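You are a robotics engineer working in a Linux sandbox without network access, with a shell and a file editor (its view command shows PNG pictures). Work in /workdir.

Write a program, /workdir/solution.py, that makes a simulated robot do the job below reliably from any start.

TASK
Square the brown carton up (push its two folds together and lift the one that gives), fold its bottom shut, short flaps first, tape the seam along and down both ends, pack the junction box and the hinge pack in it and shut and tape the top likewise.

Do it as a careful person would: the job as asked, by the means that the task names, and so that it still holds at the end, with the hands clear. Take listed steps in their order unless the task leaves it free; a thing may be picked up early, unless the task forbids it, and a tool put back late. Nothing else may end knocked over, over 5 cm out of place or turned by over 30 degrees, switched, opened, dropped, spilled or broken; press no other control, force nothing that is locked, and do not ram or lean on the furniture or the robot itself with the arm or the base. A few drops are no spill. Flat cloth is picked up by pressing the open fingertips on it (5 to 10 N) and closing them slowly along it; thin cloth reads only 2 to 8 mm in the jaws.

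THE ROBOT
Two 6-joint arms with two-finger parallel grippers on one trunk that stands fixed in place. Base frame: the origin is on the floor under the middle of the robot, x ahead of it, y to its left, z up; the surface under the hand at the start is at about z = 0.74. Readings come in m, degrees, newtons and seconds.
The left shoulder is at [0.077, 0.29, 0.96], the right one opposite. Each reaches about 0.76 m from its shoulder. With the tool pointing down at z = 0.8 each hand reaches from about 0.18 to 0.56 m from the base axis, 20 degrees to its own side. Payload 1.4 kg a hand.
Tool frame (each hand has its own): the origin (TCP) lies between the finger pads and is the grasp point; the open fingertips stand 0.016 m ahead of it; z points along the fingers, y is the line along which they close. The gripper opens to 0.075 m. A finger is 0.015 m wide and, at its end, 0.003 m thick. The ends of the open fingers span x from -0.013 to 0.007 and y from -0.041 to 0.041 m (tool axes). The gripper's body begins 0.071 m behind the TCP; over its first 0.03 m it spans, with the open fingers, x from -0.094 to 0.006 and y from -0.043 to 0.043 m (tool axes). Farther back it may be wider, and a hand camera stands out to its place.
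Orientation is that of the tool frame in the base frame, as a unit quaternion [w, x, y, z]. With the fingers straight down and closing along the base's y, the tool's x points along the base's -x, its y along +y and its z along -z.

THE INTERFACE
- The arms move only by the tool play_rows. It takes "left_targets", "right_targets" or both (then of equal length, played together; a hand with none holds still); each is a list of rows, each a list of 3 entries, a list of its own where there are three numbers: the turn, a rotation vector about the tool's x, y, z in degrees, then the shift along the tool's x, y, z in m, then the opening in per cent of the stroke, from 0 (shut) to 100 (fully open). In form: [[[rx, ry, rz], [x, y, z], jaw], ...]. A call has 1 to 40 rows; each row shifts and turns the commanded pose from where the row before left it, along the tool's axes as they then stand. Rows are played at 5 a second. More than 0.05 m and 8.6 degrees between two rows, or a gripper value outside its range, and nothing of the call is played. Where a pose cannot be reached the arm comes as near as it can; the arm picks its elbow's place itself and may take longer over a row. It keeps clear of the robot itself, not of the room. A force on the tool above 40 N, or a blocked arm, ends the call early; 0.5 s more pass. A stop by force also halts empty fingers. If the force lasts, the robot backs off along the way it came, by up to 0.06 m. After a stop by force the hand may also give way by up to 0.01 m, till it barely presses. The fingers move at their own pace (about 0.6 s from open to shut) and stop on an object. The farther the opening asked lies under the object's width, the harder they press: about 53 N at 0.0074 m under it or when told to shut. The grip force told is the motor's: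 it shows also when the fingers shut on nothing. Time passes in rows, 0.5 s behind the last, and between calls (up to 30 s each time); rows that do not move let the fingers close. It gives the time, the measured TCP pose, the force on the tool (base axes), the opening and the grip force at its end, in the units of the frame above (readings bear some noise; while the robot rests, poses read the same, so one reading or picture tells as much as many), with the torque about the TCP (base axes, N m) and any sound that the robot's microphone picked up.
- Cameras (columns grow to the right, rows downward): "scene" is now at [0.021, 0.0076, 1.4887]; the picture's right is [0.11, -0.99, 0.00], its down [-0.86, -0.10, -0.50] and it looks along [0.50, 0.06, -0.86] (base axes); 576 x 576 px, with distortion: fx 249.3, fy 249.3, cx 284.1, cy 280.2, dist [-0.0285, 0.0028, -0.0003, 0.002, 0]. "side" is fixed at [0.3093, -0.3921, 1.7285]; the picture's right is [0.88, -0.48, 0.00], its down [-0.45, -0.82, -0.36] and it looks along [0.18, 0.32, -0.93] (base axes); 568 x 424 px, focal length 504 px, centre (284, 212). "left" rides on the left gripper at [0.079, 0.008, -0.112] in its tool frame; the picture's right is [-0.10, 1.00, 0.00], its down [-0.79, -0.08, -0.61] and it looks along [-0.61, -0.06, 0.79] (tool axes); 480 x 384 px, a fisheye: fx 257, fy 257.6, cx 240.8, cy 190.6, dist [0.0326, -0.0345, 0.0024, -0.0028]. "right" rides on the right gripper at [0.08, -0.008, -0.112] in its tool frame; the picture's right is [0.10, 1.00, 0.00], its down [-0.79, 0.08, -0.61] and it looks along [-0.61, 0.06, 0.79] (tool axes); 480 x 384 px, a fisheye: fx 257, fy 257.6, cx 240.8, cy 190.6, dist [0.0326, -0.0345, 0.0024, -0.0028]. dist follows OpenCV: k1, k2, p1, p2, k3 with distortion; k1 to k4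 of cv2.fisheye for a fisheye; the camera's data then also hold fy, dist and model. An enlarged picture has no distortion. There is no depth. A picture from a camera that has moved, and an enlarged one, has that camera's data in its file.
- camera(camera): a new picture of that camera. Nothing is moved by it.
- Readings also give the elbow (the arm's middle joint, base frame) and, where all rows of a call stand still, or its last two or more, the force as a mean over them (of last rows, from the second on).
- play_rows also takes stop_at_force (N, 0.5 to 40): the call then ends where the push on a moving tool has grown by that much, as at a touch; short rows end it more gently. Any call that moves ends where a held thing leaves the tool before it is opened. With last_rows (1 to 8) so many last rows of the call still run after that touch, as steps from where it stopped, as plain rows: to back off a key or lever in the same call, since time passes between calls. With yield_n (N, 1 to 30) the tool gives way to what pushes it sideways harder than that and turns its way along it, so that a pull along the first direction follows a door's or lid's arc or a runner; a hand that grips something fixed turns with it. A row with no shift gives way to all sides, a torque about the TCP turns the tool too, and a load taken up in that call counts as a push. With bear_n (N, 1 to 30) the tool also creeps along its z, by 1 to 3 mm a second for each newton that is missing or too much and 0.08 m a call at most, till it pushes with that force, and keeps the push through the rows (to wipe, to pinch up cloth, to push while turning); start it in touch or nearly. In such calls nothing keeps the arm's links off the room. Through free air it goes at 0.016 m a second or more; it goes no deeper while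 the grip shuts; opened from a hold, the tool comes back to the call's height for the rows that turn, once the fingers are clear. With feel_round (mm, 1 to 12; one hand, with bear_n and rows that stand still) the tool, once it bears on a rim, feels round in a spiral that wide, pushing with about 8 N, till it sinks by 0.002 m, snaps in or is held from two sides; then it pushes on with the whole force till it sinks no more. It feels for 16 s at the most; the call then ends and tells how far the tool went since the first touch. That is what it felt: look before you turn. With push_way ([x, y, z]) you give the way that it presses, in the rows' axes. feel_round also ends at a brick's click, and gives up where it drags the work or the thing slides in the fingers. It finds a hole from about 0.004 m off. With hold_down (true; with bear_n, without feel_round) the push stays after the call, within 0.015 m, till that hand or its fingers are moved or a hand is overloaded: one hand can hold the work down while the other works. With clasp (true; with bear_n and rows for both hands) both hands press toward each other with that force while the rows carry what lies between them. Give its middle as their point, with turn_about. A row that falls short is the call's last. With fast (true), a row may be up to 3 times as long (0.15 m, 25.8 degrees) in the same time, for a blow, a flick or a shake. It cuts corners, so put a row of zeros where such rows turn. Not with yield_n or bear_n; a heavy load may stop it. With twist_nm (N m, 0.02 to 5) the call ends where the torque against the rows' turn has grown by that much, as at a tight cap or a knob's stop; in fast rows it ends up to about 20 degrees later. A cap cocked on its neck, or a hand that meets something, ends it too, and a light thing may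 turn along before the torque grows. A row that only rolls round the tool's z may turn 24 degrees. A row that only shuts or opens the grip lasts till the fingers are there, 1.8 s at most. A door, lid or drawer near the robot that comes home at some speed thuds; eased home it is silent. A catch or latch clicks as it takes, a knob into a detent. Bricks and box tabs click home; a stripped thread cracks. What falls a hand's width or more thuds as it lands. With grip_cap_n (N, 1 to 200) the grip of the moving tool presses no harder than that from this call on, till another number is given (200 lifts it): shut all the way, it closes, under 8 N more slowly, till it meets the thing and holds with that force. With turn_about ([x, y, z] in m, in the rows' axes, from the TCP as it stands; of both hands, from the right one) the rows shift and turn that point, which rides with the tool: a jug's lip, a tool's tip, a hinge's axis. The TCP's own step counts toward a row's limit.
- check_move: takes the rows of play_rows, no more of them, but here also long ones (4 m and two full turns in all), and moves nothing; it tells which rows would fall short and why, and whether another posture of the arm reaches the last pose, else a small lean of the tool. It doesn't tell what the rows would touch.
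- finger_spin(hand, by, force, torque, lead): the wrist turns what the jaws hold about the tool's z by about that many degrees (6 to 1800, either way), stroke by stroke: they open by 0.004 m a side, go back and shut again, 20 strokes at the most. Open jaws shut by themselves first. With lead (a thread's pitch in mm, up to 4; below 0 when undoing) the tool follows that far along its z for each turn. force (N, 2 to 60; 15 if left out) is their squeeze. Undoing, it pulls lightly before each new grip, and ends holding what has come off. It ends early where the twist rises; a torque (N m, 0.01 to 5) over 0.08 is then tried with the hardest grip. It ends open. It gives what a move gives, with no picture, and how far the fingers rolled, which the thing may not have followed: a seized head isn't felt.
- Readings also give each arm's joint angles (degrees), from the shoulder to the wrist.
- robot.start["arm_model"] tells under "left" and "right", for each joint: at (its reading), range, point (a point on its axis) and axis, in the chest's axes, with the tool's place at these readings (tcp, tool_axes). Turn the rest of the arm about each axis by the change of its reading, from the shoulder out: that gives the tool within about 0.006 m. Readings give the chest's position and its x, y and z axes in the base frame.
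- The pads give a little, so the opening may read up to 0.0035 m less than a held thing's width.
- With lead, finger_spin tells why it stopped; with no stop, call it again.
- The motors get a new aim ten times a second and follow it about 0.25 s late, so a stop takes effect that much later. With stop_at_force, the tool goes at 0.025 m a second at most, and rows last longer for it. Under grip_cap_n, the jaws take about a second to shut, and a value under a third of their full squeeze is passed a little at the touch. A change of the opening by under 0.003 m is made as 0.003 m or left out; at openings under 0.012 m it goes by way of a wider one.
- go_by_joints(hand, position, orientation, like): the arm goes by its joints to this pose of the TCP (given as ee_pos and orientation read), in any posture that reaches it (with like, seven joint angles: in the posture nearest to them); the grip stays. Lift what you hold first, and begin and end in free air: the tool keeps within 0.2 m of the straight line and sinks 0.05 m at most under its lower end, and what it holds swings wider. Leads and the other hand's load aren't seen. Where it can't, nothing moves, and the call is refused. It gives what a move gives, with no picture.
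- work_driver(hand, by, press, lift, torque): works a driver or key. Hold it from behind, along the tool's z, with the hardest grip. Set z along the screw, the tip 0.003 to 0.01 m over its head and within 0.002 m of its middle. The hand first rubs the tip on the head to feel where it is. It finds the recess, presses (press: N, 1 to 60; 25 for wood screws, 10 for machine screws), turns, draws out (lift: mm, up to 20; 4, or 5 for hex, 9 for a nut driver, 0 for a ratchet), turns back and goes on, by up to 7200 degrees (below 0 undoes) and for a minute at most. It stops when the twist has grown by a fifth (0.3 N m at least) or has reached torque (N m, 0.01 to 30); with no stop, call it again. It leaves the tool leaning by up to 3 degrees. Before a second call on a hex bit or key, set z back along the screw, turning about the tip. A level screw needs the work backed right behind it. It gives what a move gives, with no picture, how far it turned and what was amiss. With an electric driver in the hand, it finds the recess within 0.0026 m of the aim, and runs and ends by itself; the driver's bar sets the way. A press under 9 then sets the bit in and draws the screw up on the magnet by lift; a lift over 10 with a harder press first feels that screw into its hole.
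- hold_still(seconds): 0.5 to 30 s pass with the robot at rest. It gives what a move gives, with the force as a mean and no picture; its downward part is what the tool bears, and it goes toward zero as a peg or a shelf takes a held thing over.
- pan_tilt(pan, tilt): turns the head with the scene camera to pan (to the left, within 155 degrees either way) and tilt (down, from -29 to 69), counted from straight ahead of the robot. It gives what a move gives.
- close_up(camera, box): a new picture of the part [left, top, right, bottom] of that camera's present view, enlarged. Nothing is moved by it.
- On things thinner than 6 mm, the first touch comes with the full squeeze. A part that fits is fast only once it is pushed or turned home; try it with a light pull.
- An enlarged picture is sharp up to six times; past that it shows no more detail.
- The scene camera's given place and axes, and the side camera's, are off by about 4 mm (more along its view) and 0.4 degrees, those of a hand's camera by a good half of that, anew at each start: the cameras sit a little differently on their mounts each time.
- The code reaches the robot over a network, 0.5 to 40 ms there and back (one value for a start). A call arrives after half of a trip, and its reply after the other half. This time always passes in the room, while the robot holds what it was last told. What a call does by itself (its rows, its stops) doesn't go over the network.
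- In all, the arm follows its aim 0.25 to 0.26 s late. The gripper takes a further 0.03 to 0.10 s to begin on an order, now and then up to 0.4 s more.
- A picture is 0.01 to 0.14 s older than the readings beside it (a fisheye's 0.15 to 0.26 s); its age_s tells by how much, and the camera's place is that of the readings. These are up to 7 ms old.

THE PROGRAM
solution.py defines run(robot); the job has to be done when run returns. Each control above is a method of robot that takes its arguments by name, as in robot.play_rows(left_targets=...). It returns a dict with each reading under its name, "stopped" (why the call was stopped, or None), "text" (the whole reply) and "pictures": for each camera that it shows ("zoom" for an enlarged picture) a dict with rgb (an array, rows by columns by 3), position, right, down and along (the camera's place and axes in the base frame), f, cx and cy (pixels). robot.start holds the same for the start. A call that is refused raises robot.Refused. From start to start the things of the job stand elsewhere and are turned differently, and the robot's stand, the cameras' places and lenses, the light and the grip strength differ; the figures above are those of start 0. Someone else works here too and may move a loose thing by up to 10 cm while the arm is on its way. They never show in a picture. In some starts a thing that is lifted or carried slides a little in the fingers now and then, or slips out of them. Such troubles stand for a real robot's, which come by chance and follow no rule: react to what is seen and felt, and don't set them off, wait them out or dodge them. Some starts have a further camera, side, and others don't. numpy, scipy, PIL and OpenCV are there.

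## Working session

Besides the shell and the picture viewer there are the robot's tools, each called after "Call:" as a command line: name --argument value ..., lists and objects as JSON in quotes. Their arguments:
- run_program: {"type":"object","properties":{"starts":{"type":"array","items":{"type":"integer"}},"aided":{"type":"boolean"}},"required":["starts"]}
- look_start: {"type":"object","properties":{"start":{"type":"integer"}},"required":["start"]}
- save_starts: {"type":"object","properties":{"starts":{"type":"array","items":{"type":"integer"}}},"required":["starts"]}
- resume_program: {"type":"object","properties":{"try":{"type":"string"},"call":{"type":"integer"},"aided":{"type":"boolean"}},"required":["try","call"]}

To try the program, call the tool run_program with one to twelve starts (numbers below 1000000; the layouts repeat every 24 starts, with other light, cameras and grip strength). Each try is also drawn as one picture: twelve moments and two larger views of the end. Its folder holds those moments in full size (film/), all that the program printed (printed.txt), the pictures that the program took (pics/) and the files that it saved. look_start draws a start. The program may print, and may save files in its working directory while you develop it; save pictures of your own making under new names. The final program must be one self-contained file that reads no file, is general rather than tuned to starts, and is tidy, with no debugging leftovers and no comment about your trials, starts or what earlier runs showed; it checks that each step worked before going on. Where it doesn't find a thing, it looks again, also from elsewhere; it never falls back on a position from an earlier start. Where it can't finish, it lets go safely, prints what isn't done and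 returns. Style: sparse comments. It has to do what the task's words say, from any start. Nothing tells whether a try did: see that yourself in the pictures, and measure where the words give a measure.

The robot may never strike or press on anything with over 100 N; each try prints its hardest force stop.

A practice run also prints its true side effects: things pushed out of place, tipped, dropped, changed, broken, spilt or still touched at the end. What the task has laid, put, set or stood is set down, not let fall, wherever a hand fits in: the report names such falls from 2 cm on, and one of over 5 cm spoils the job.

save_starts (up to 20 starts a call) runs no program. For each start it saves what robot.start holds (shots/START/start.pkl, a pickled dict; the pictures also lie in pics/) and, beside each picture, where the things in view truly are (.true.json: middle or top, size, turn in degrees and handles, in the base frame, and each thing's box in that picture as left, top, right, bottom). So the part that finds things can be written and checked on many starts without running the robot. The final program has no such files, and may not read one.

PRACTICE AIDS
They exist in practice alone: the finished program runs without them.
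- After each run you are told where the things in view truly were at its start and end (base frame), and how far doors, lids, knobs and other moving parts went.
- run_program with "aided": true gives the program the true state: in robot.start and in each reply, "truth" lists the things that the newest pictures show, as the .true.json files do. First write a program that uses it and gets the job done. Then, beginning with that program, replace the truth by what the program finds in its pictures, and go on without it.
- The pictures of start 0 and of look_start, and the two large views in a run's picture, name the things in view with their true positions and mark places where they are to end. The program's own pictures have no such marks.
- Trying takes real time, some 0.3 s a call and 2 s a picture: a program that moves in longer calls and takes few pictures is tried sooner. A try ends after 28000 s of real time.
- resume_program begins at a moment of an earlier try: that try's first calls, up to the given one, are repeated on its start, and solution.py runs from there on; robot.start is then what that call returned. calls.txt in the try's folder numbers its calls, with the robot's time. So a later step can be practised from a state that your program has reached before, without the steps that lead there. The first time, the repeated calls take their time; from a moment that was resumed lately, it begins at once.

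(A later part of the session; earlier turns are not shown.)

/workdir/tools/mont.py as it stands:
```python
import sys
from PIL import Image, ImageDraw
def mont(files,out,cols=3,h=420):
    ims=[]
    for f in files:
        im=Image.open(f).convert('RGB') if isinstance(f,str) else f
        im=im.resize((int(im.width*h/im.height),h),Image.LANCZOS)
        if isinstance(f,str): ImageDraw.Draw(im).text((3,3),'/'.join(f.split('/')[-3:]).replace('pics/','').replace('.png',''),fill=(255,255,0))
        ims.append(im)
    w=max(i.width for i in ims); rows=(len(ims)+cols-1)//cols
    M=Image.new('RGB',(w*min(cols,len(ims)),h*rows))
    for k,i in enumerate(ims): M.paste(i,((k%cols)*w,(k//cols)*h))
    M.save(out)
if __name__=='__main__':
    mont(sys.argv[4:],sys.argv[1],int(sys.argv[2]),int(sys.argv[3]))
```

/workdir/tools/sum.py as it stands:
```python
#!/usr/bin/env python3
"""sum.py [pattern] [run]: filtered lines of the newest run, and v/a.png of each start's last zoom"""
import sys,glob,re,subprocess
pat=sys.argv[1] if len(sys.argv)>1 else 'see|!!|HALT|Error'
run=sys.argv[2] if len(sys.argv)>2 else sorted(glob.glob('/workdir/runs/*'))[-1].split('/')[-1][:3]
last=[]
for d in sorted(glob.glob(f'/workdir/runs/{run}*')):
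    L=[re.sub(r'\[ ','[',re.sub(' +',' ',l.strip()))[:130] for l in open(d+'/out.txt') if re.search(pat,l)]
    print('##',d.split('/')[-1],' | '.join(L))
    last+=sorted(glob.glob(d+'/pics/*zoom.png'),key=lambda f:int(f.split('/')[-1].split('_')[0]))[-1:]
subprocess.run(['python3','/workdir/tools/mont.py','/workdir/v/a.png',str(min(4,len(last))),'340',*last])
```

```bash
cd /workdir; tools/sum.py
```

```text
## 102_start1 [70] see [0.65 -0.191] -10 err [-6 -1 4] [0 0 0] a 2/2 f [0 0 0 0]/[0 0 0 0] | [75] see [0.557 -0.108] -74 err [-5 -1 3] [0 0 0] a 1/2 f [0 0 0 0]/[0 0 0 0] | [76] see [0.557 -0.108] -74 err [-5 -2 3] [0 0 0] a 1/2 f [0 0 0 0]/[0 0 0 0] | [81] see [0.561 -0.09 ] -79 err [-5 -2 4] [0 0 0] a 1/2 f [0 0 0 0]/[0 0 0 0] | [82] see [0.561 -0.09 ] -79 err [-5 -2 4] [0 0 0] a 1/2 f [0 0 0 0]/[0 0 0 0] | !! stopped stopped in row 3 (right hand): the force on the tool passed its limit at 40 N (the readings are from after the stop); t | !! stopped stopped in row 13 (right hand): the force on the tool passed its limit at 62 N (the readings are from after the stop);  | [100] see [0.597 -0.076] -70 err [-6 -1 4] [0 0 0] a 2/2 f [0 0 0 0]/[0 0 0 0] | [116] see [0.598 -0.076] -70 err [-6 -2 4] [0 0 0] a 2/2 f [0 0 0 0]/[0 0 0 0] | [121] see [0.598 -0.076] -70 err [-5 -2 4] [0 0 0] a 2/2 f [0 0 0 0]/[0 0 0 0] | [122] see [0.597 -0.076] -70 err [-5 -1 4] [0 0 0] a 2/2 f [0 0 0 0]/[0 0 0 0] | [127] see [0.569 -0.062] -69 err [-5 -2 3] [0 0 0] a 1/2 f [0 0 0 0]/[0 0 0 0] | [128] see [0.569 -0.061] -69 err [-5 -2 3] [0 0 0] a 1/2 f [0 0 0 0]/[0 0 0 0] | !! stopped stopped in row 2 (right hand): the force on the tool passed its limit at 45 N (the readings are from after the stop); t | !! stopped stopped in row 5 (right hand): the force on the tool passed its limit at 50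 N (the readings are from after the stop); t | !! stopped stopped in row 5 (right hand): the force on the tool passed its limit at 51 N (the readings are from after the stop); t | !! stopped stopped in row 5 (right hand): the force on the tool passed its limit at 49 N (the readings are from after the stop); t | !! stopped stopped in row 6 (right hand): the force on the tool passed its limit at 46 N (the readings are from after the stop); t | [140] see [0.57 -0.062] -69 err [-5 -2 4] [0 0 0] a 1/2 f [0 0 0 0]/[0 0 0 0] | [141] see [0.57 -0.062] -69 err [-5 -2 4] [0 0 0] a 1/2 f [0 0 0 0]/[0 0 0 0] | [159] see [0.581 -0.067] -68 err [-6 -1 4] [0 0 0] a 16/16 f [0 0 0 0]/[1 0 -1 -1] | [166] see [0.561 -0.012] -69 err [-6 0 4] [0 0 0] a 91/91 f [1 0 -1 -1]/[1 1 -1 -1] | [177] see [0.518 -0.011] -106 err [-6 -1 4] [0 0 0] a 89/90 f [-12 0 0 0]/[-9 0 0 0] | [192] see [0.516 -0.013] -106 err [-8 -1 4] [0 0 0] a 90/91 f [-9 55 0 55]/[-9 54 0 58] | [199] see [0.514 -0.015] -107 err [-8 -1 4] [0 0 0] a 88/89 f [-9 90 0 90]/[-9 90 0 103] | [224] see [0.514 -0.008] -105 err [-6 -1 4] [0 0 0] a 90/90 f [90 90 90 90]/[90 90 90 90]
## 102_start16 [80] see [0.542 -0.359] -69 err [-4 -3 -1] [0 0 -1] a 3/2 f [0 0 0 0]/[0 0 0 0] | [85] see [0.522 -0.15 ] -45 err [-3 -2 -1] [0 0 -1] a 3/2 f [0 0 0 0]/[0 0 0 0] | [86] see [0.522 -0.15 ] -45 err [-3 -2 -1] [0 0 -1] a 3/2 f [0 0 0 0]/[0 0 0 0] | [91] see [0.53 -0.194] -50 err [-3 -2 -1] [0 0 -1] a 3/2 f [0 0 0 0]/[0 0 0 0] | [92] see [0.53 -0.194] -50 err [-3 -2 -1] [0 0 -1] a 3/2 f [0 0 0 0]/[0 0 0 0] | [97] see [0.533 -0.176] -47 err [-3 -2 -1] [0 0 -1] a 3/2 f [0 0 0 0]/[0 0 0 0] | [98] see [0.533 -0.177] -47 err [-3 -2 -1] [0 0 -1] a 3/2 f [0 0 0 0]/[0 0 0 0] | [103] see [0.536 -0.187] -48 err [-4 -2 -1] [0 0 -1] a 3/2 f [0 0 0 0]/[0 0 0 0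] | [104] see [0.537 -0.187] -48 err [-3 -2 -1] [0 0 -1] a 3/2 f [0 0 0 0]/[0 0 0 0] | [109] see [0.536 -0.189] -48 err [-3 -2 -1] [0 0 -1] a 3/2 f [0 0 0 0]/[0 0 0 0] | [110] see [0.536 -0.189] -48 err [-3 -2 -1] [0 0 -1] a 3/2 f [0 0 0 0]/[0 0 0 0] | [115] see [0.543 -0.174] -47 err [-3 -2 -1] [0 0 -1] a 3/2 f [0 0 0 0]/[0 0 0 0] | !! limit right -11.8 [-9. 28. 45. -21. -38. -129.] | HALT out of reach
## 102_start18 [70] see [0.378 -0.161] -71 err [7 2 0] [0 0 0] a 2/2 f [0 0 0 0]/[0 0 0 0] | left hand out of reach, approached as far as the arm can: row 5 (row 5: the arm would meet the robot's body; short by 0.023 m and  | [75] see [0.379 -0.161] -70 err [7 3 0] [0 0 0] a 2/2 f [0 0 0 0]/[0 0 0 0] | [76] see [0.379 -0.162] -71 err [7 2 0] [0 0 0] a 2/2 f [0 0 0 0]/[0 0 0 0] | left hand out of reach, approached as far as the arm can: row 6 (row 6: the arm would meet the robot's body; short by 0.008 m and  | [81] see [0.372 -0.151] -73 err [7 2 0] [0 0 0] a 2/2 f [0 0 0 0]/[0 0 0 0] | [82] see [0.372 -0.151] -73 err [7 2 0] [0 0 0] a 2/2 f [0 0 0 0]/[0 0 0 0] | [87] see [0.441 -0.117] -88 err [7 2 0] [0 0 0] a 2/2 f [0 0 0 0]/[0 0 0 0] | [88] see [0.441 -0.116] -88 err [7 2 0] [0 0 0] a 1/2 f [0 0 0 0]/[0 0 0 0] | [93] see [0.433 -0.108] -88 err [7 3 0] [0 0 0] a 2/2 f [0 0 0 0]/[0 0 0 0] | [94] see [0.433 -0.109] -88 err [7 2 0] [0 0 0] a 2/2 f [0 0 0 0]/[0 0 0 0] | [99] see [0.427 -0.113] -88 err [7 2 0] [0 0 0] a 2/2 f [0 0 0 0]/[0 0 0 0] | [100] see [0.427 -0.113] -88 err [7 2 0] [0 0 0] a 2/2 f [0 0 0 0]/[0 0 0 0] | [118] see [0.482 -0.138] -95 err [8 3 0] [0 0 0] a 3/2 f [0 0 0 0]/[0 0 -1 -1] | [141] see [0.482 -0.138] -96 err [8 3 0] [0 0 0] a 3/2 f [0 0 -1 -1]/[0 0 -1 -1] | [159] see [0.482 -0.167] -98 err [7 3 0] [0 0 0] a 23/24 f [0 0 -1 -1]/[1 0 -1 -1] | [166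] see [0.489 -0.101] -97 err [7 3 0] [0 0 1] a 91/91 f [1 0 -1 -1]/[1 1 -1 1] | [177] see [0.386 -0.028] -106 err [6 2 1] [0 0 1] a 91/91 f [-24 0 0 0]/[-21 0 0 0] | [190] see [0.388 -0.027] -106 err [4 2 1] [0 0 1] a 91/92 f [-21 55 0 55]/[-21 52 0 55] | [197] see [0.385 -0.031] -108 err [6 1 1] [0 0 1] a 90/89 f [-21 90 0 90]/[-21 88 0 106] | [222] see [0.383 -0.086] -102 err [8 2 1] [0 0 1] a 90/90 f [90 90 90 90]/[33 88 31 84]
## 102_start3 !! again hinge pack 2.247110366821289 | !! again hinge pack 2.2503702640533447 | !! again hinge pack 2.251035213470459 | !! again hinge pack 2.256819009780884 | !! again hinge pack 2.265381336212158 | [94] see [0.531 -0.189] -80 err [-2 3 5] [0 0 0] a 1/2 f [0 0 0 0]/[0 0 0 0] | [99] see [0.497 -0.154] -76 err [-3 3 5] [0 0 0] a 1/2 f [0 0 0 0]/[0 0 0 0] | !! again hinge pack 2.26485013961792 | !! again hinge pack 2.2676639556884766 | !! again hinge pack 2.2693777084350586 | !! again hinge pack 2.270033597946167 | !! again hinge pack 2.269217014312744 | !! again hinge pack 2.270470142364502 | [136] see [0.497 -0.154] -76 err [-3 3 5] [1 0 0] a 1/2 f [0 0 0 0]/[0 0 0 0] | [141] see [0.497 -0.154] -76 err [-2 3 5] [0 0 0] a 1/2 f [0 0 0 0]/[0 0 0 0] | !! again hinge pack 2.2683145999908447 | !! again hinge pack 2.269465446472168 | !! again hinge pack 2.2701926231384277 | !! again hinge pack 2.2692532539367676 | !! again hinge pack 2.269873857498169 | !! again hinge pack 2.2702596187591553 | [178] see [0.497 -0.154] -76 err [-3 3 5] [0 0 0] a 1/2 f [0 0 0 0]/[0 0 0 0] | [183] see [0.497 -0.153] -76 err [-2 3 5] [0 0 0] a 1/2 f [0 0 0 0]/[0 0 0 0] | !! again hinge pack 2.269253969192505 | !! again hinge pack 2.270822525024414 | !! again hinge pack 2.269040107727051 | !! again hinge pack 2.2699649333953857 | !! again hinge pack 2.2707507610321045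 | !! again hinge pack 2.2689368724823 | [220] see [0.497 -0.154] -76 err [-2 3 5] [0 0 0] a 1/2 f [0 0 0 0]/[0 0 0 0] | [225] see [0.497 -0.153] -76 err [-2 3 5] [0 0 0] a 1/2 f [0 0 0 0]/[0 0 0 0] | !! again hinge pack 2.268573760986328 | !! again hinge pack 2.2704973220825195 | !! again hinge pack 2.270148277282715 | !! again hinge pack 2.271204948425293 | !! again hinge pack 2.2690649032592773 | !! again hinge pack 2.2698168754577637 | [262] see [0.497 -0.154] -76 err [-2 3 5] [0 0 0] a 1/2 f [0 0 0 0]/[0 0 0 0] | [267] see [0.497 -0.153] -76 err [-2 3 5] [0 0 0] a 1/2 f [0 0 0 0]/[0 0 0 0] | !! again hinge pack 2.269162654876709 | !! again hinge pack 2.2690560817718506 | !! again hinge pack 2.2707035541534424 | !! again hinge pack 2.269925594329834 | !! again hinge pack 2.270099401473999 | !! again hinge pack 2.2700414657592773 | [304] see [0.497 -0.153] -76 err [-2 3 5] [0 0 0] a 1/2 f [0 0 0 0]/[0 0 0 0] | [309] see [0.497 -0.153] -76 err [-2 3 5] [0 0 0] a 1/2 f [0 0 0 0]/[0 0 0 0] | !! limit right -3.1 [25. 17. 83. -70. 10. -82.] | !! limit right -2.9 [25. 18. 83. -72. 10. -82.] | [321] see [0.497 -0.153] -76 err [-2 3 5] [0 0 0] a 1/2 f [0 0 0 0]/[0 0 0 0] | !! again hinge pack 2.269275665283203 | !! again hinge pack 2.2709805965423584 | !! again hinge pack 2.2710070610046387 | !! again hinge pack 2.2702388763427734 | !! again hinge pack 2.2699780464172363 | !! again hinge pack 2.269951581954956 | [358] see [0.497 -0.153] -76 err [-2 3 5] [0 0 0] a 1/2 f [0 0 0 0]/[0 0 0 0] | [363] see [0.497 -0.153] -76 err [-2 3 5] [0 0 0] a 1/2 f [0 0 0 0]/[0 0 0 0] | !! again hinge pack 2.268047332763672 | !! again hinge pack 2.270322322845459 | !! again hinge pack 2.2689309120178223 | !! again hinge pack 2.26993465423584 | !! again hinge pack 2.2703371047973633 | !! again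 hinge pack 2.270237922668457 | [400] see [0.497 -0.153] -76 err [-2 3 4] [0 0 0] a 1/2 f [0 0 0 0]/[0 0 0 0] | [405] see [0.496 -0.153] -76 err [-2 3 5] [0 0 0] a 1/2 f [0 0 0 0]/[0 0 0 0] | !! again hinge pack 2.268887758255005 | !! again hinge pack 2.2704763412475586 | !! again hinge pack 2.2706313133239746 | !! again hinge pack 2.269486427307129 | !! again hinge pack 2.2688822746276855 | !! again hinge pack 2.2701375484466553 | [442] see [0.496 -0.153] -76 err [-2 3 4] [0 0 0] a 1/2 f [0 0 0 0]/[0 0 0 0] | [447] see [0.496 -0.153] -76 err [-2 3 5] [0 0 0] a 1/2 f [0 0 0 0]/[0 0 0 0] | !! again hinge pack 2.269227981567383 | !! again hinge pack 2.270163059234619 | !! again hinge pack 2.2707626819610596 | !! again hinge pack 2.270054340362549 | !! again hinge pack 2.270097494125366 | !! again hinge pack 2.2703404426574707 | [484] see [0.495 -0.153] -76 err [-2 3 4] [0 0 0] a 1/2 f [0 0 0 0]/[0 0 0 0] | [489] see [0.495 -0.154] -76 err [-2 3 5] [0 0 0] a 1/2 f [0 0 0 0]/[0 0 0 0] | !! again hinge pack 2.268111228942871 | !! again hinge pack 2.2705576419830322 | !! again hinge pack 2.2713637351989746 | !! again hinge pack 2.2698051929473877 | !! again hinge pack 2.2702202796936035 | !! again hinge pack 2.2709686756134033 | [526] see [0.495 -0.153] -76 err [-2 3 5] [0 0 0] a 1/2 f [0 0 0 0]/[0 0 0 0] | [531] see [0.493 -0.154] -76 err [-2 3 5] [0 0 0] a 1/2 f [0 0 0 0]/[0 0 0 0] | !! again hinge pack 2.2676661014556885 | !! again hinge pack 2.270291805267334 | !! again hinge pack 2.269451856613159 | !! again hinge pack 2.270502805709839 | !! again hinge pack 2.268795967102051 | !! again hinge pack 2.26948881149292 | [568] see [0.493 -0.154] -76 err [-2 3 5] [0 0 0] a 1/2 f [0 0 0 0]/[0 0 0 0] | [573] see [0.485 -0.156] -76 err [-2 3 5] [0 0 0] a 1/2 f [0 0 0 0]/[0 0 0 0]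 | !! limit right -0.9 [26. 12. 84. -64. 10. -81.] | right hand out of reach, approached as far as the arm can: row 2 (row 2: joint 3 at its end (1 is at the shoulder); short by 0.005 | [585] see [0.485 -0.156] -76 err [-2 3 5] [0 0 0] a 1/2 f [0 0 0 0]/[0 0 0 0] | !! again hinge pack 2.268146276473999 | !! again hinge pack 2.270071029663086 | !! again hinge pack 2.2699573040008545 | !! again hinge pack 2.270124673843384 | !! again hinge pack 2.2693448066711426 | !! again hinge pack 2.271411418914795 | [622] see [0.485 -0.156] -76 err [-3 3 5] [0 0 0] a 1/2 f [0 0 0 0]/[0 0 0 0] | [627] see [0.484 -0.15 ] -75 err [-3 3 5] [0 0 0] a 1/2 f [0 0 0 0]/[0 0 0 0] | !! again hinge pack 2.267967700958252 | !! again hinge pack 2.2705368995666504 | !! again hinge pack 2.2706494331359863 | !! again hinge pack 2.270744800567627 | !! again hinge pack 2.2702903747558594 | !! again hinge pack 2.27021861076355 | [664] see [0.484 -0.15 ] -75 err [-3 3 5] [0 0 0] a 1/2 f [0 0 0 0]/[0 0 0 0] | [669] see [0.485 -0.15 ] -75 err [-3 4 5] [0 0 0] a 1/2 f [0 0 0 0]/[0 0 0 0] | !! again hinge pack 2.267714738845825 | !! again hinge pack 2.2699151039123535 | !! again hinge pack 2.269529104232788 | !! again hinge pack 2.2690157890319824 | !! again hinge pack 2.271428108215332 | !! again hinge pack 2.270540237426758 | [706] see [0.485 -0.15 ] -75 err [-3 3 5] [0 0 0] a 1/2 f [0 0 0 0]/[0 0 0 0] | [711] see [0.489 -0.149] -75 err [-3 3 5] [0 0 0] a 1/2 f [0 0 0 0]/[0 0 0 0] | !! again hinge pack 2.2693443298339844 | !! again hinge pack 2.2700040340423584 | !! again hinge pack 2.270488977432251 | !! again hinge pack 2.270595073699951 | !! again hinge pack 2.2708778381347656 | !! again hinge pack 2.269803047180176 | [748] see [0.489 -0.149] -75 err [-2 3 5] [0 0 0] a 1/2 f [0 0 0 0]/[0 0 0 0] | [753]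 see [0.488 -0.15 ] -75 err [-3 3 5] [0 0 0] a 1/2 f [0 0 0 0]/[0 0 0 0] | !! again hinge pack 2.267902135848999 | !! again hinge pack 2.269859790802002 | !! again hinge pack 2.2705512046813965 | !! again hinge pack 2.2713146209716797 | !! again hinge pack 2.269801139831543 | !! again hinge pack 2.270820140838623 | [790] see [0.488 -0.15 ] -75 err [-3 3 5] [0 0 0] a 1/2 f [0 0 0 0]/[0 0 0 0] | [795] see [0.486 -0.149] -75 err [-3 3 5] [0 0 0] a 1/2 f [0 0 0 0]/[0 0 0 0] | !! again hinge pack 2.2687184810638428 | !! again hinge pack 2.270162582397461 | !! again hinge pack 2.2704179286956787 | !! again hinge pack 2.270653009414673 | !! again hinge pack 2.271483898162842 | !! again hinge pack 2.269826889038086 | [832] see [0.486 -0.15 ] -75 err [-2 3 5] [0 0 0] a 1/2 f [0 0 0 0]/[0 0 0 0] | [837] see [0.483 -0.15 ] -75 err [-2 3 5] [0 0 0] a 1/2 f [0 0 0 0]/[0 0 0 0] | !! limit right -0.9 [27. 12. 84. -63. 11. -80.] | right hand out of reach, approached as far as the arm can: row 1 (row 1: joint 3 at its end (1 is at the shoulder); short by 0.005 | [849] see [0.483 -0.15 ] -75 err [-3 3 5] [0 0 0] a 1/2 f [0 0 0 0]/[0 0 0 0] | !! again hinge pack 2.2690420150756836 | !! again hinge pack 2.2709853649139404 | !! again hinge pack 2.270681858062744 | !! again hinge pack 2.2713441848754883 | !! again hinge pack 2.2711737155914307 | !! again hinge pack 2.271988868713379 | [886] see [0.483 -0.15 ] -75 err [-2 4 5] [0 0 0] a 1/2 f [0 0 0 0]/[0 0 0 0] | [891] see [0.478 -0.151] -76 err [-2 3 5] [0 0 0] a 1/2 f [0 0 0 0]/[0 0 0 0] | !! again hinge pack 2.2688770294189453 | !! again hinge pack 2.2717666625976562 | !! again hinge pack 2.2704648971557617 | !! again hinge pack 2.2709906101226807 | !! again hinge pack 2.2697067260742188 | !! again hinge pack 2.270106792449951 | [928] see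 [0.478 -0.151] -76 err [-2 3 5] [0 0 0] a 1/2 f [0 0 0 0]/[0 0 0 0] | [933] see [0.484 -0.148] -76 err [-2 3 5] [0 0 0] a 1/2 f [0 0 0 0]/[0 0 0 0] | !! again hinge pack 2.269278049468994 | !! again hinge pack 2.2694954872131348 | !! again hinge pack 2.2709686756134033 | !! again hinge pack 2.27182936668396 | !! again hinge pack 2.270474910736084 | !! again hinge pack 2.2706804275512695 | [970] see [0.484 -0.148] -76 err [-3 3 5] [0 0 0] a 1/2 f [0 0 0 0]/[0 0 0 0] | [975] see [0.476 -0.15 ] -76 err [-3 3 5] [0 0 0] a 1/2 f [0 0 0 0]/[0 0 0 0] | !! again hinge pack 2.2679548263549805 | !! again hinge pack 2.270601749420166 | !! again hinge pack 2.2709124088287354 | !! again hinge pack 2.2702717781066895 | !! again hinge pack 2.2704200744628906 | !! again hinge pack 2.270951509475708 | [1012] see [0.476 -0.15 ] -76 err [-2 3 5] [1 0 0] a 1/2 f [0 0 0 0]/[0 0 0 0] | [1017] see [0.479 -0.148] -75 err [-2 3 5] [0 0 0] a 1/2 f [0 0 0 0]/[0 0 0 0] | !! again hinge pack 2.268340587615967 | !! again hinge pack 2.2703635692596436 | !! again hinge pack 2.271904230117798 | !! again hinge pack 2.270418882369995 | !! again hinge pack 2.27054762840271 | !! again hinge pack 2.2698605060577393 | [1054] see [0.479 -0.148] -75 err [-2 3 5] [0 0 0] a 1/2 f [0 0 0 0]/[0 0 0 0] | [1059] see [0.481 -0.146] -76 err [-2 3 5] [0 0 0] a 1/2 f [0 0 0 0]/[0 0 0 0] | !! again hinge pack 2.2696101665496826 | !! again hinge pack 2.270881414413452 | !! again hinge pack 2.2685446739196777 | !! again hinge pack 2.269185781478882 | !! again hinge pack 2.27026629447937 | !! again hinge pack 2.2701854705810547 | [1096] see [0.481 -0.146] -75 err [-3 3 5] [0 0 0] a 1/2 f [0 0 0 0]/[0 0 0 0] | [1101] see [0.483 -0.144] -76 err [-2 3 5] [0 0 0] a 1/2 f [0 0 0 0]/[0 0 0 0] | !! limit right -0.8 [29. 13. 83. -63.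 13. -79.] | right hand out of reach, approached as far as the arm can: row 3 (row 3: joint 3 at its end (1 is at the shoulder); short by 0.005 | [1113] see [0.483 -0.144] -75 err [-2 3 5] [0 0 0] a 1/2 f [0 0 0 0]/[0 0 0 0] | HALT the carton does not open
```

View /workdir/v/a.png

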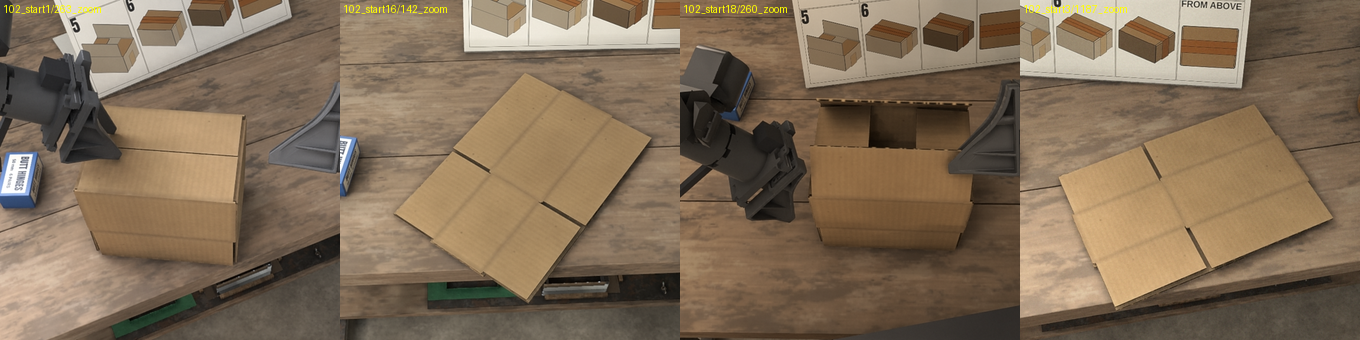

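```bash
cd /workdir && wc -l src/*.py && cat tools/sum.py && cat src/dev.py && cat exp/e55.py
```

```text
  114 src/bot.py
   26 src/box.py
  224 src/dev.py
  218 src/eye.py
  177 src/job.py
  145 src/kin.py
  105 src/plan.py
  602 src/work.py
 1611 total
#!/usr/bin/env python3
"""sum.py [pattern] [run]: filtered lines of the newest run, and v/a.png of each start's last zoom"""
import sys,glob,re,subprocess
pat=sys.argv[1] if len(sys.argv)>1 else 'see|!!|HALT|Error'
run=sys.argv[2] if len(sys.argv)>2 else sorted(glob.glob('/workdir/runs/*'))[-1].split('/')[-1][:3]
last=[]
for d in sorted(glob.glob(f'/workdir/runs/{run}*')):
    L=[re.sub(r'\[ ','[',re.sub(' +',' ',l.strip()))[:130] for l in open(d+'/out.txt') if re.search(pat,l)]
    print('##',d.split('/')[-1],' | '.join(L))
    last+=sorted(glob.glob(d+'/pics/*zoom.png'),key=lambda f:int(f.split('/')[-1].split('_')[0]))[-1:]
subprocess.run(['python3','/workdir/tools/mont.py','/workdir/v/a.png',str(min(4,len(last))),'340',*last])


import copy, pickle, time, os, json
np.set_printoptions(precision=4, suppress=True, linewidth=200)


class Counter:
    def __init__(self, robot, n):
        self._r, self.n, self.start, self.Refused = robot, n, robot.start, robot.Refused

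    def __getattr__(self, name):
        f = getattr(self._r, name)
        def call(**k):
            self.n += 1
            return f(**k)
        return call


class Dev(Bot):
    job = None

    def __init__(self, robot):
        st = globals().get("RESUME")
        Bot.__init__(self, Counter(robot, st["n"] if st else 0))
        self.log, self.truth, self.cams = [], {}, {}
        if st:
            self.cmd = {s: np.array(v) for s, v in st["cmd"].items()}
            self.sent = {s: np.array(v) for s, v in st["sent"].items()}
            self.drag = {s: np.array(v) for s, v in st["drag"].items()}
            self.jaw = st["jaw"]
            self.truth = st["truth"]
            self.errors, self.load = {s: np.r_[v, np.zeros(12)][:18] for s, v in st["offset"].items()}, st["load"]
        self.note(robot.start)

    def note(self, r):
        self.fresh = set()
        for t in r.get("truth", []) or []:
            n = t["name"].replace("brown carton ", "")
            self.truth[n] = t
            self.fresh.add(n)

    def after(self):
        self.note(self.last)
        self.log.append(dict(n=self.robot.n, offset=dict(self.errors), load=dict(self.load), job=copy.deepcopy({k: v for k, v in vars(self.job).items() if k not in ("bot", "robot", "top")}) if self.job else None, cmd={s: T.tolist() for s, T in self.cmd.items()}, sent={s: T.tolist() for s, T in self.sent.items()}, drag={s: T.tolist() for s, T in self.drag.items()}, jaw=dict(self.jaw), truth=dict(self.truth), fresh=list(self.fresh),
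                             r={k: v for k, v in self.last.items() if k not in ("pictures", "truth")}))
        pickle.dump(self.log, open("log.pkl", "wb"))
        extra = [l for l in self.last["text"].split("\n") if not re.match(r"(left|right)[_ ](ee_pos|orientation|force|mean force|torque|opening|finger_force|joint|elbow)|chest|head|clock|stopped in|stops so far", l)]
        if extra:
            print(*[e.replace("heard: ", "*") for e in extra], end=" ")

    def show(self, tag, *sides):
        print(f"[{self.robot.n}] {tag}", end="")
        for s in sides:
            M, C = self.hand(s), self.cmd[s]
            print(f" {s[0].upper()}: p", M[:3, 3].round(3), "dp", ((M[:3, 3] - C[:3, 3]) * 1000).round(0).astype(int),
                  "F", self.force(s).round(0).astype(int), "op", round(self.opening(s) * 1000, 1), end="")
        print()

    def carton(self):
        T = self.truth
        f = lambda n: (("%d" if n in self.fresh else "(%d)") % T[n]["now"]) if n in T else "?"
        c = T.get("inside", {})
        print("     walls", f("left wall"), f("right wall"), f("back wall"), "| bot LRFB", *[f(s + " bottom flap") for s in ("left", "right", "front", "back")],
              "| top", *[f(s + " top flap") for s in ("left", "right", "front", "back")], "|", c.get("top"), c.get("yaw"),
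              *([T["brown carton"]["centre"], T["brown carton"]["tilt"]] if "brown carton" in self.fresh else []))

    def zoom(self, cam, P, size):
        if cam not in self.cams or cam in SIDES:
            self.cams[cam] = {k: v for k, v in self.robot.camera(camera=cam)["pictures"][cam].items()}
        c = self.cams[cam]
        u = project(c, P)
        h = size / 2 * c["f"] / ((np.asarray(P) - c["position"]) @ c["along"])
        H, W = c["rgb"].shape[:2]
        box = [max(0, u[0] - h), max(0, u[1] - h), min(W, u[0] + h), min(H, u[1] + h)]
        try:
            r = self.robot.close_up(camera=cam, box=[int(round(v)) for v in box])
        except self.robot.Refused as e:
            print("zoom refused", e); return
        self.note(r)
        r["pictures"]["zoom"]["rgb"]
        return r["pictures"]["zoom"]

    def head(self, P):
        d = np.asarray(P) - vec(0, 0, 1.5)
        self.last = self.robot.pan_tilt(pan=float(np.degrees(np.arctan2(d[1], d[0]))), tilt=float(min(68, np.degrees(np.arctan2(-d[2], np.hypot(*d[:2]))))))
        self.cams.pop("scene", None)
        self.after()


def quiet(fn):
    """Sends the prints to out.txt."""
    def run(robot):
        import contextlib, traceback
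        with open("out.txt", "w") as f, contextlib.redirect_stdout(f):
            try:
                fn(robot)
            except Exception:
                traceback.print_exc(file=f)
    return run


def flat(b):
    c=b.truth["inside"]; z=b.truth["junction box"]["foot_top_z"][0]
    return pose([c["top"][0],c["top"][1],z],rot(Z,c["yaw"]))@pose([0,0.0397,0]), c["yaw"]


def gunframe(b):
    g = b.truth["red tape gun"]
    return pose(g["handles"][0], rot(Z, g["yaw"]))


def guntruth(b):
    g = b.truth["red tape gun"]; h = vec(*g["handles"][0]); d = vec(*g["centre"]) - h
    R0 = b.read("right")[:3, :3] @ (b.job.H[:3, :3] if hasattr(b.job, "H") else np.array([[0, 0, -1], [0, 1, 0], [1, 0, 0.0]]))
    def err(w):
        R = expm(w) @ R0
        return np.r_[(R @ vec(0.0933, 0.0173, 0) - d) * 10, R[2, 2] - np.cos(np.radians(g["tilt"])), w * 0.02]
    return pose(h, expm(least_squares(err, np.zeros(3)).x) @ R0)


WALLS = ("front", "right", "back", "left")


def cartontruth(b):
    T = b.truth
    th = [T[n]["now"] if n != "back wall" else 180 - T[n]["now"] for n in ("left wall", "right wall", "back wall") if n in b.fresh] or [getattr(b, "th", 2 if "left wall" not in T else T["left wall"]["now"])]
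    b.th = th = th[0]
    names = ["brown carton"] + [w + " wall" for w in WALLS[1:]] + [w + e for e in (" bottom flap", " top flap") for w in WALLS]
    flaps = vec(*[T[n]["now"] if n in T else 0 for n in names[4:]])
    A, B = [], []
    for n, (P, half) in zip(names, boards(th, flaps)):
        if n in b.fresh:
            A.append(P[:3, 3]); B.append(T[n]["centre"])
            if "pivot" in T[n] and "flap" in n:
                A.append(at(P, Y * FLAP / 2 * (1 if "bottom" in n else -1))); B.append(T[n]["pivot"])
    if "inside" in b.fresh:
        A.append(vec(-arc(SHORT / 2, th)[0], -0.0397, 0)); B.append(T["inside"]["top"])
    c = T.get("brown carton") or T["inside"]
    K = T.get("K")
    if K is None:
        K = pose(T["inside"]["top"], rot(Z, c["yaw"])) @ pose(Y * 0.0397)
    if len(A) > 1:
        A, B = np.array(A), np.array(B)
        K = nudged(K, least_squares(lambda d: np.r_[(at(nudged(K, d), A) - B).ravel(), d * 0.002], np.zeros(6)).x)
    T["K"] = K
    return K, th, flaps


class Aided(Work):
    flipped, hybrid = False, True

    def zoom(self, point, size):
        close = self.robot.close_up
        def spy(**k):
            r = close(**k); self.bot.note(r); return r
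        self.robot.close_up = spy
        try: return Work.zoom(self, point, size)
        finally: del self.robot.close_up

    def look(self, point, size):
        global CAM
        CAM = Work.look(self, point, size)
        return CAM

    def see(self, *beliefs):
        beliefs = beliefs or [self.carton]
        K, a, f = Work.see(self, *beliefs)
        if not self.bot.truth:
            print(f"[{self.robot.n}] see", K[:2, 3].round(3), round(heading(K[:3, 0])), round(a), f[4:].round()); return K, a, f
        T, th, g = self.truly()
        pickle.dump(dict(cam={k: v for k, v in CAM.items() if k not in ("shade", *TINTS)}, wood=self.wood, leaflet=self.leaflet, z=self.z, beliefs=beliefs, truth=(T, th, g), fresh=self.bot.fresh), open(f"see{self.robot.n:03}.pkl", "wb"))
        print(re.sub(" +", " ", f"[{self.robot.n}] see {K[:2, 3].round(3)} {heading(K[:3, 0]):.0f} err {((K - T)[:3, 3] * 1000).round().astype(int)} {np.degrees(logm(K[:3, :3] @ T[:3, :3].T)).round().astype(int)} a {a:.0f}/{th:.0f} f {f[4:].round().astype(int)}/{g[4:].round().astype(int)}"))
        if self.hybrid:
            self.carton = K, a, g
        return self.carton

    def truly(self):
        K, a, f = cartontruth(self.bot)
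        alike = [(K, a, f), (K @ pose(R=rot(Z, 180)), 180 - a, f[[4, 7, 6, 5, 0, 3, 2, 1]])]
        alike += [(K @ pose((0, 0, arc(SHORT, a)[1] - SHORT), rot(Y, 180)), a, f[[2, 3, 0, 1, 6, 7, 4, 5]]) for K, a, f in alike]
        return max(alike, key=lambda c: (c[0][:3, :3] * self.carton[0][:3, :3]).sum())


def begin(robot):
    b = Dev(robot)
    j = Aided(b)
    b.job = j
    if "RESUME" in globals():
        vars(j).update(RESUME["job"])
    def st(tag, *sides):
        if not b.truth: return print(f"[{b.robot.n}] {tag}", *[f"{b.opening(h) * 1000:.1f}" for h in sides])
        K, th, f = cartontruth(b)
        I = lambda v: ",".join(str(int(round(x))) for x in np.ravel(v))
        now = np.r_[K[:3, 3] * 1000, Rotation.from_matrix(K[:3, :3]).as_euler('ZYX', True), th]
        s = f"{b.robot.n} {tag}"
        if abs(now - getattr(b, "k0", 999)).max() > 2.5: s += f" K{I(now[:3])} ypr{I(now[3:6])} a{I(th)}"; b.k0 = now
        if abs(f - getattr(b, "f0", 999)).max() > 2.5: s += " f" + I(f); b.f0 = f
        for h in sides:
            s += f" {h[0].upper()}{I(at(inv(K) @ b.hand(h), TIP) * 1000)} F{I(b.force(h))} o{b.opening(h) * 1000:.0f}"
        print(s)
    def snap(size=0.45, cam="side", P=None):
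        b.zoom(cam if cam != "side" or "side" in robot.start["pictures"] else "scene", cartontruth(b)[0][:3, 3] if P is None else P, size)
    globals().update(st=st, snap=snap)
    return b, j
GROL = vec(0.2345, -0.0335, 0)


def GR(h, a):
    x = vec(np.cos(np.radians(a)), 0, -np.sin(np.radians(a))); y = vec(-x[2], 0, x[0])
    return rot(Z, h) @ np.column_stack([x, y, np.cross(x, y)])


def gst(b, tag):
    G = guntruth(b); K, th, f = cartontruth(b)
    K = b.job.truly()[0]; I = lambda v: " ".join(str(int(round(x))) for x in np.ravel(v))
    print(b.robot.n, tag, "K", I(K[:2, 3] * 1000), I(heading(K[:3, 0])), "roller", I((at(inv(K) @ G, GROL) - Y * HEIGHT) * 1000), "hat", I([np.degrees(np.arctan2(G[0, 2], -G[1, 2])), np.degrees(np.arctan2(-G[2, 0], G[2, 1])), b.truth["red tape gun"]["tilt"]]), "F", I(b.force("right")),
          "" if "red tape gun" in b.fresh else "STALE")



def gs(b, e):
    G = guntruth(b); K = b.job.truly()[0]; I = lambda v: " ".join(str(int(round(x))) for x in np.ravel(v))
    print("(" + I((at(inv(K) @ G, GROL) - Y * HEIGHT) * 1000), "|", I(e) + ")", end="")


def run(robot):
    b,j=begin(robot)
    try:
        j.survey()
        j.spot=j.choose_spot(); print("spot",j.spot)
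        j.square()
        j.carton=upended(*j.carton)
        j.stand(*j.carton,j.spot+X*0.015,(-106,-98))
        j.shut()
        b.grip("right",50)
    except Halt as e: print('HALT',e)
    finally:
        robot.pan_tilt(pan=120,tilt=0)
```

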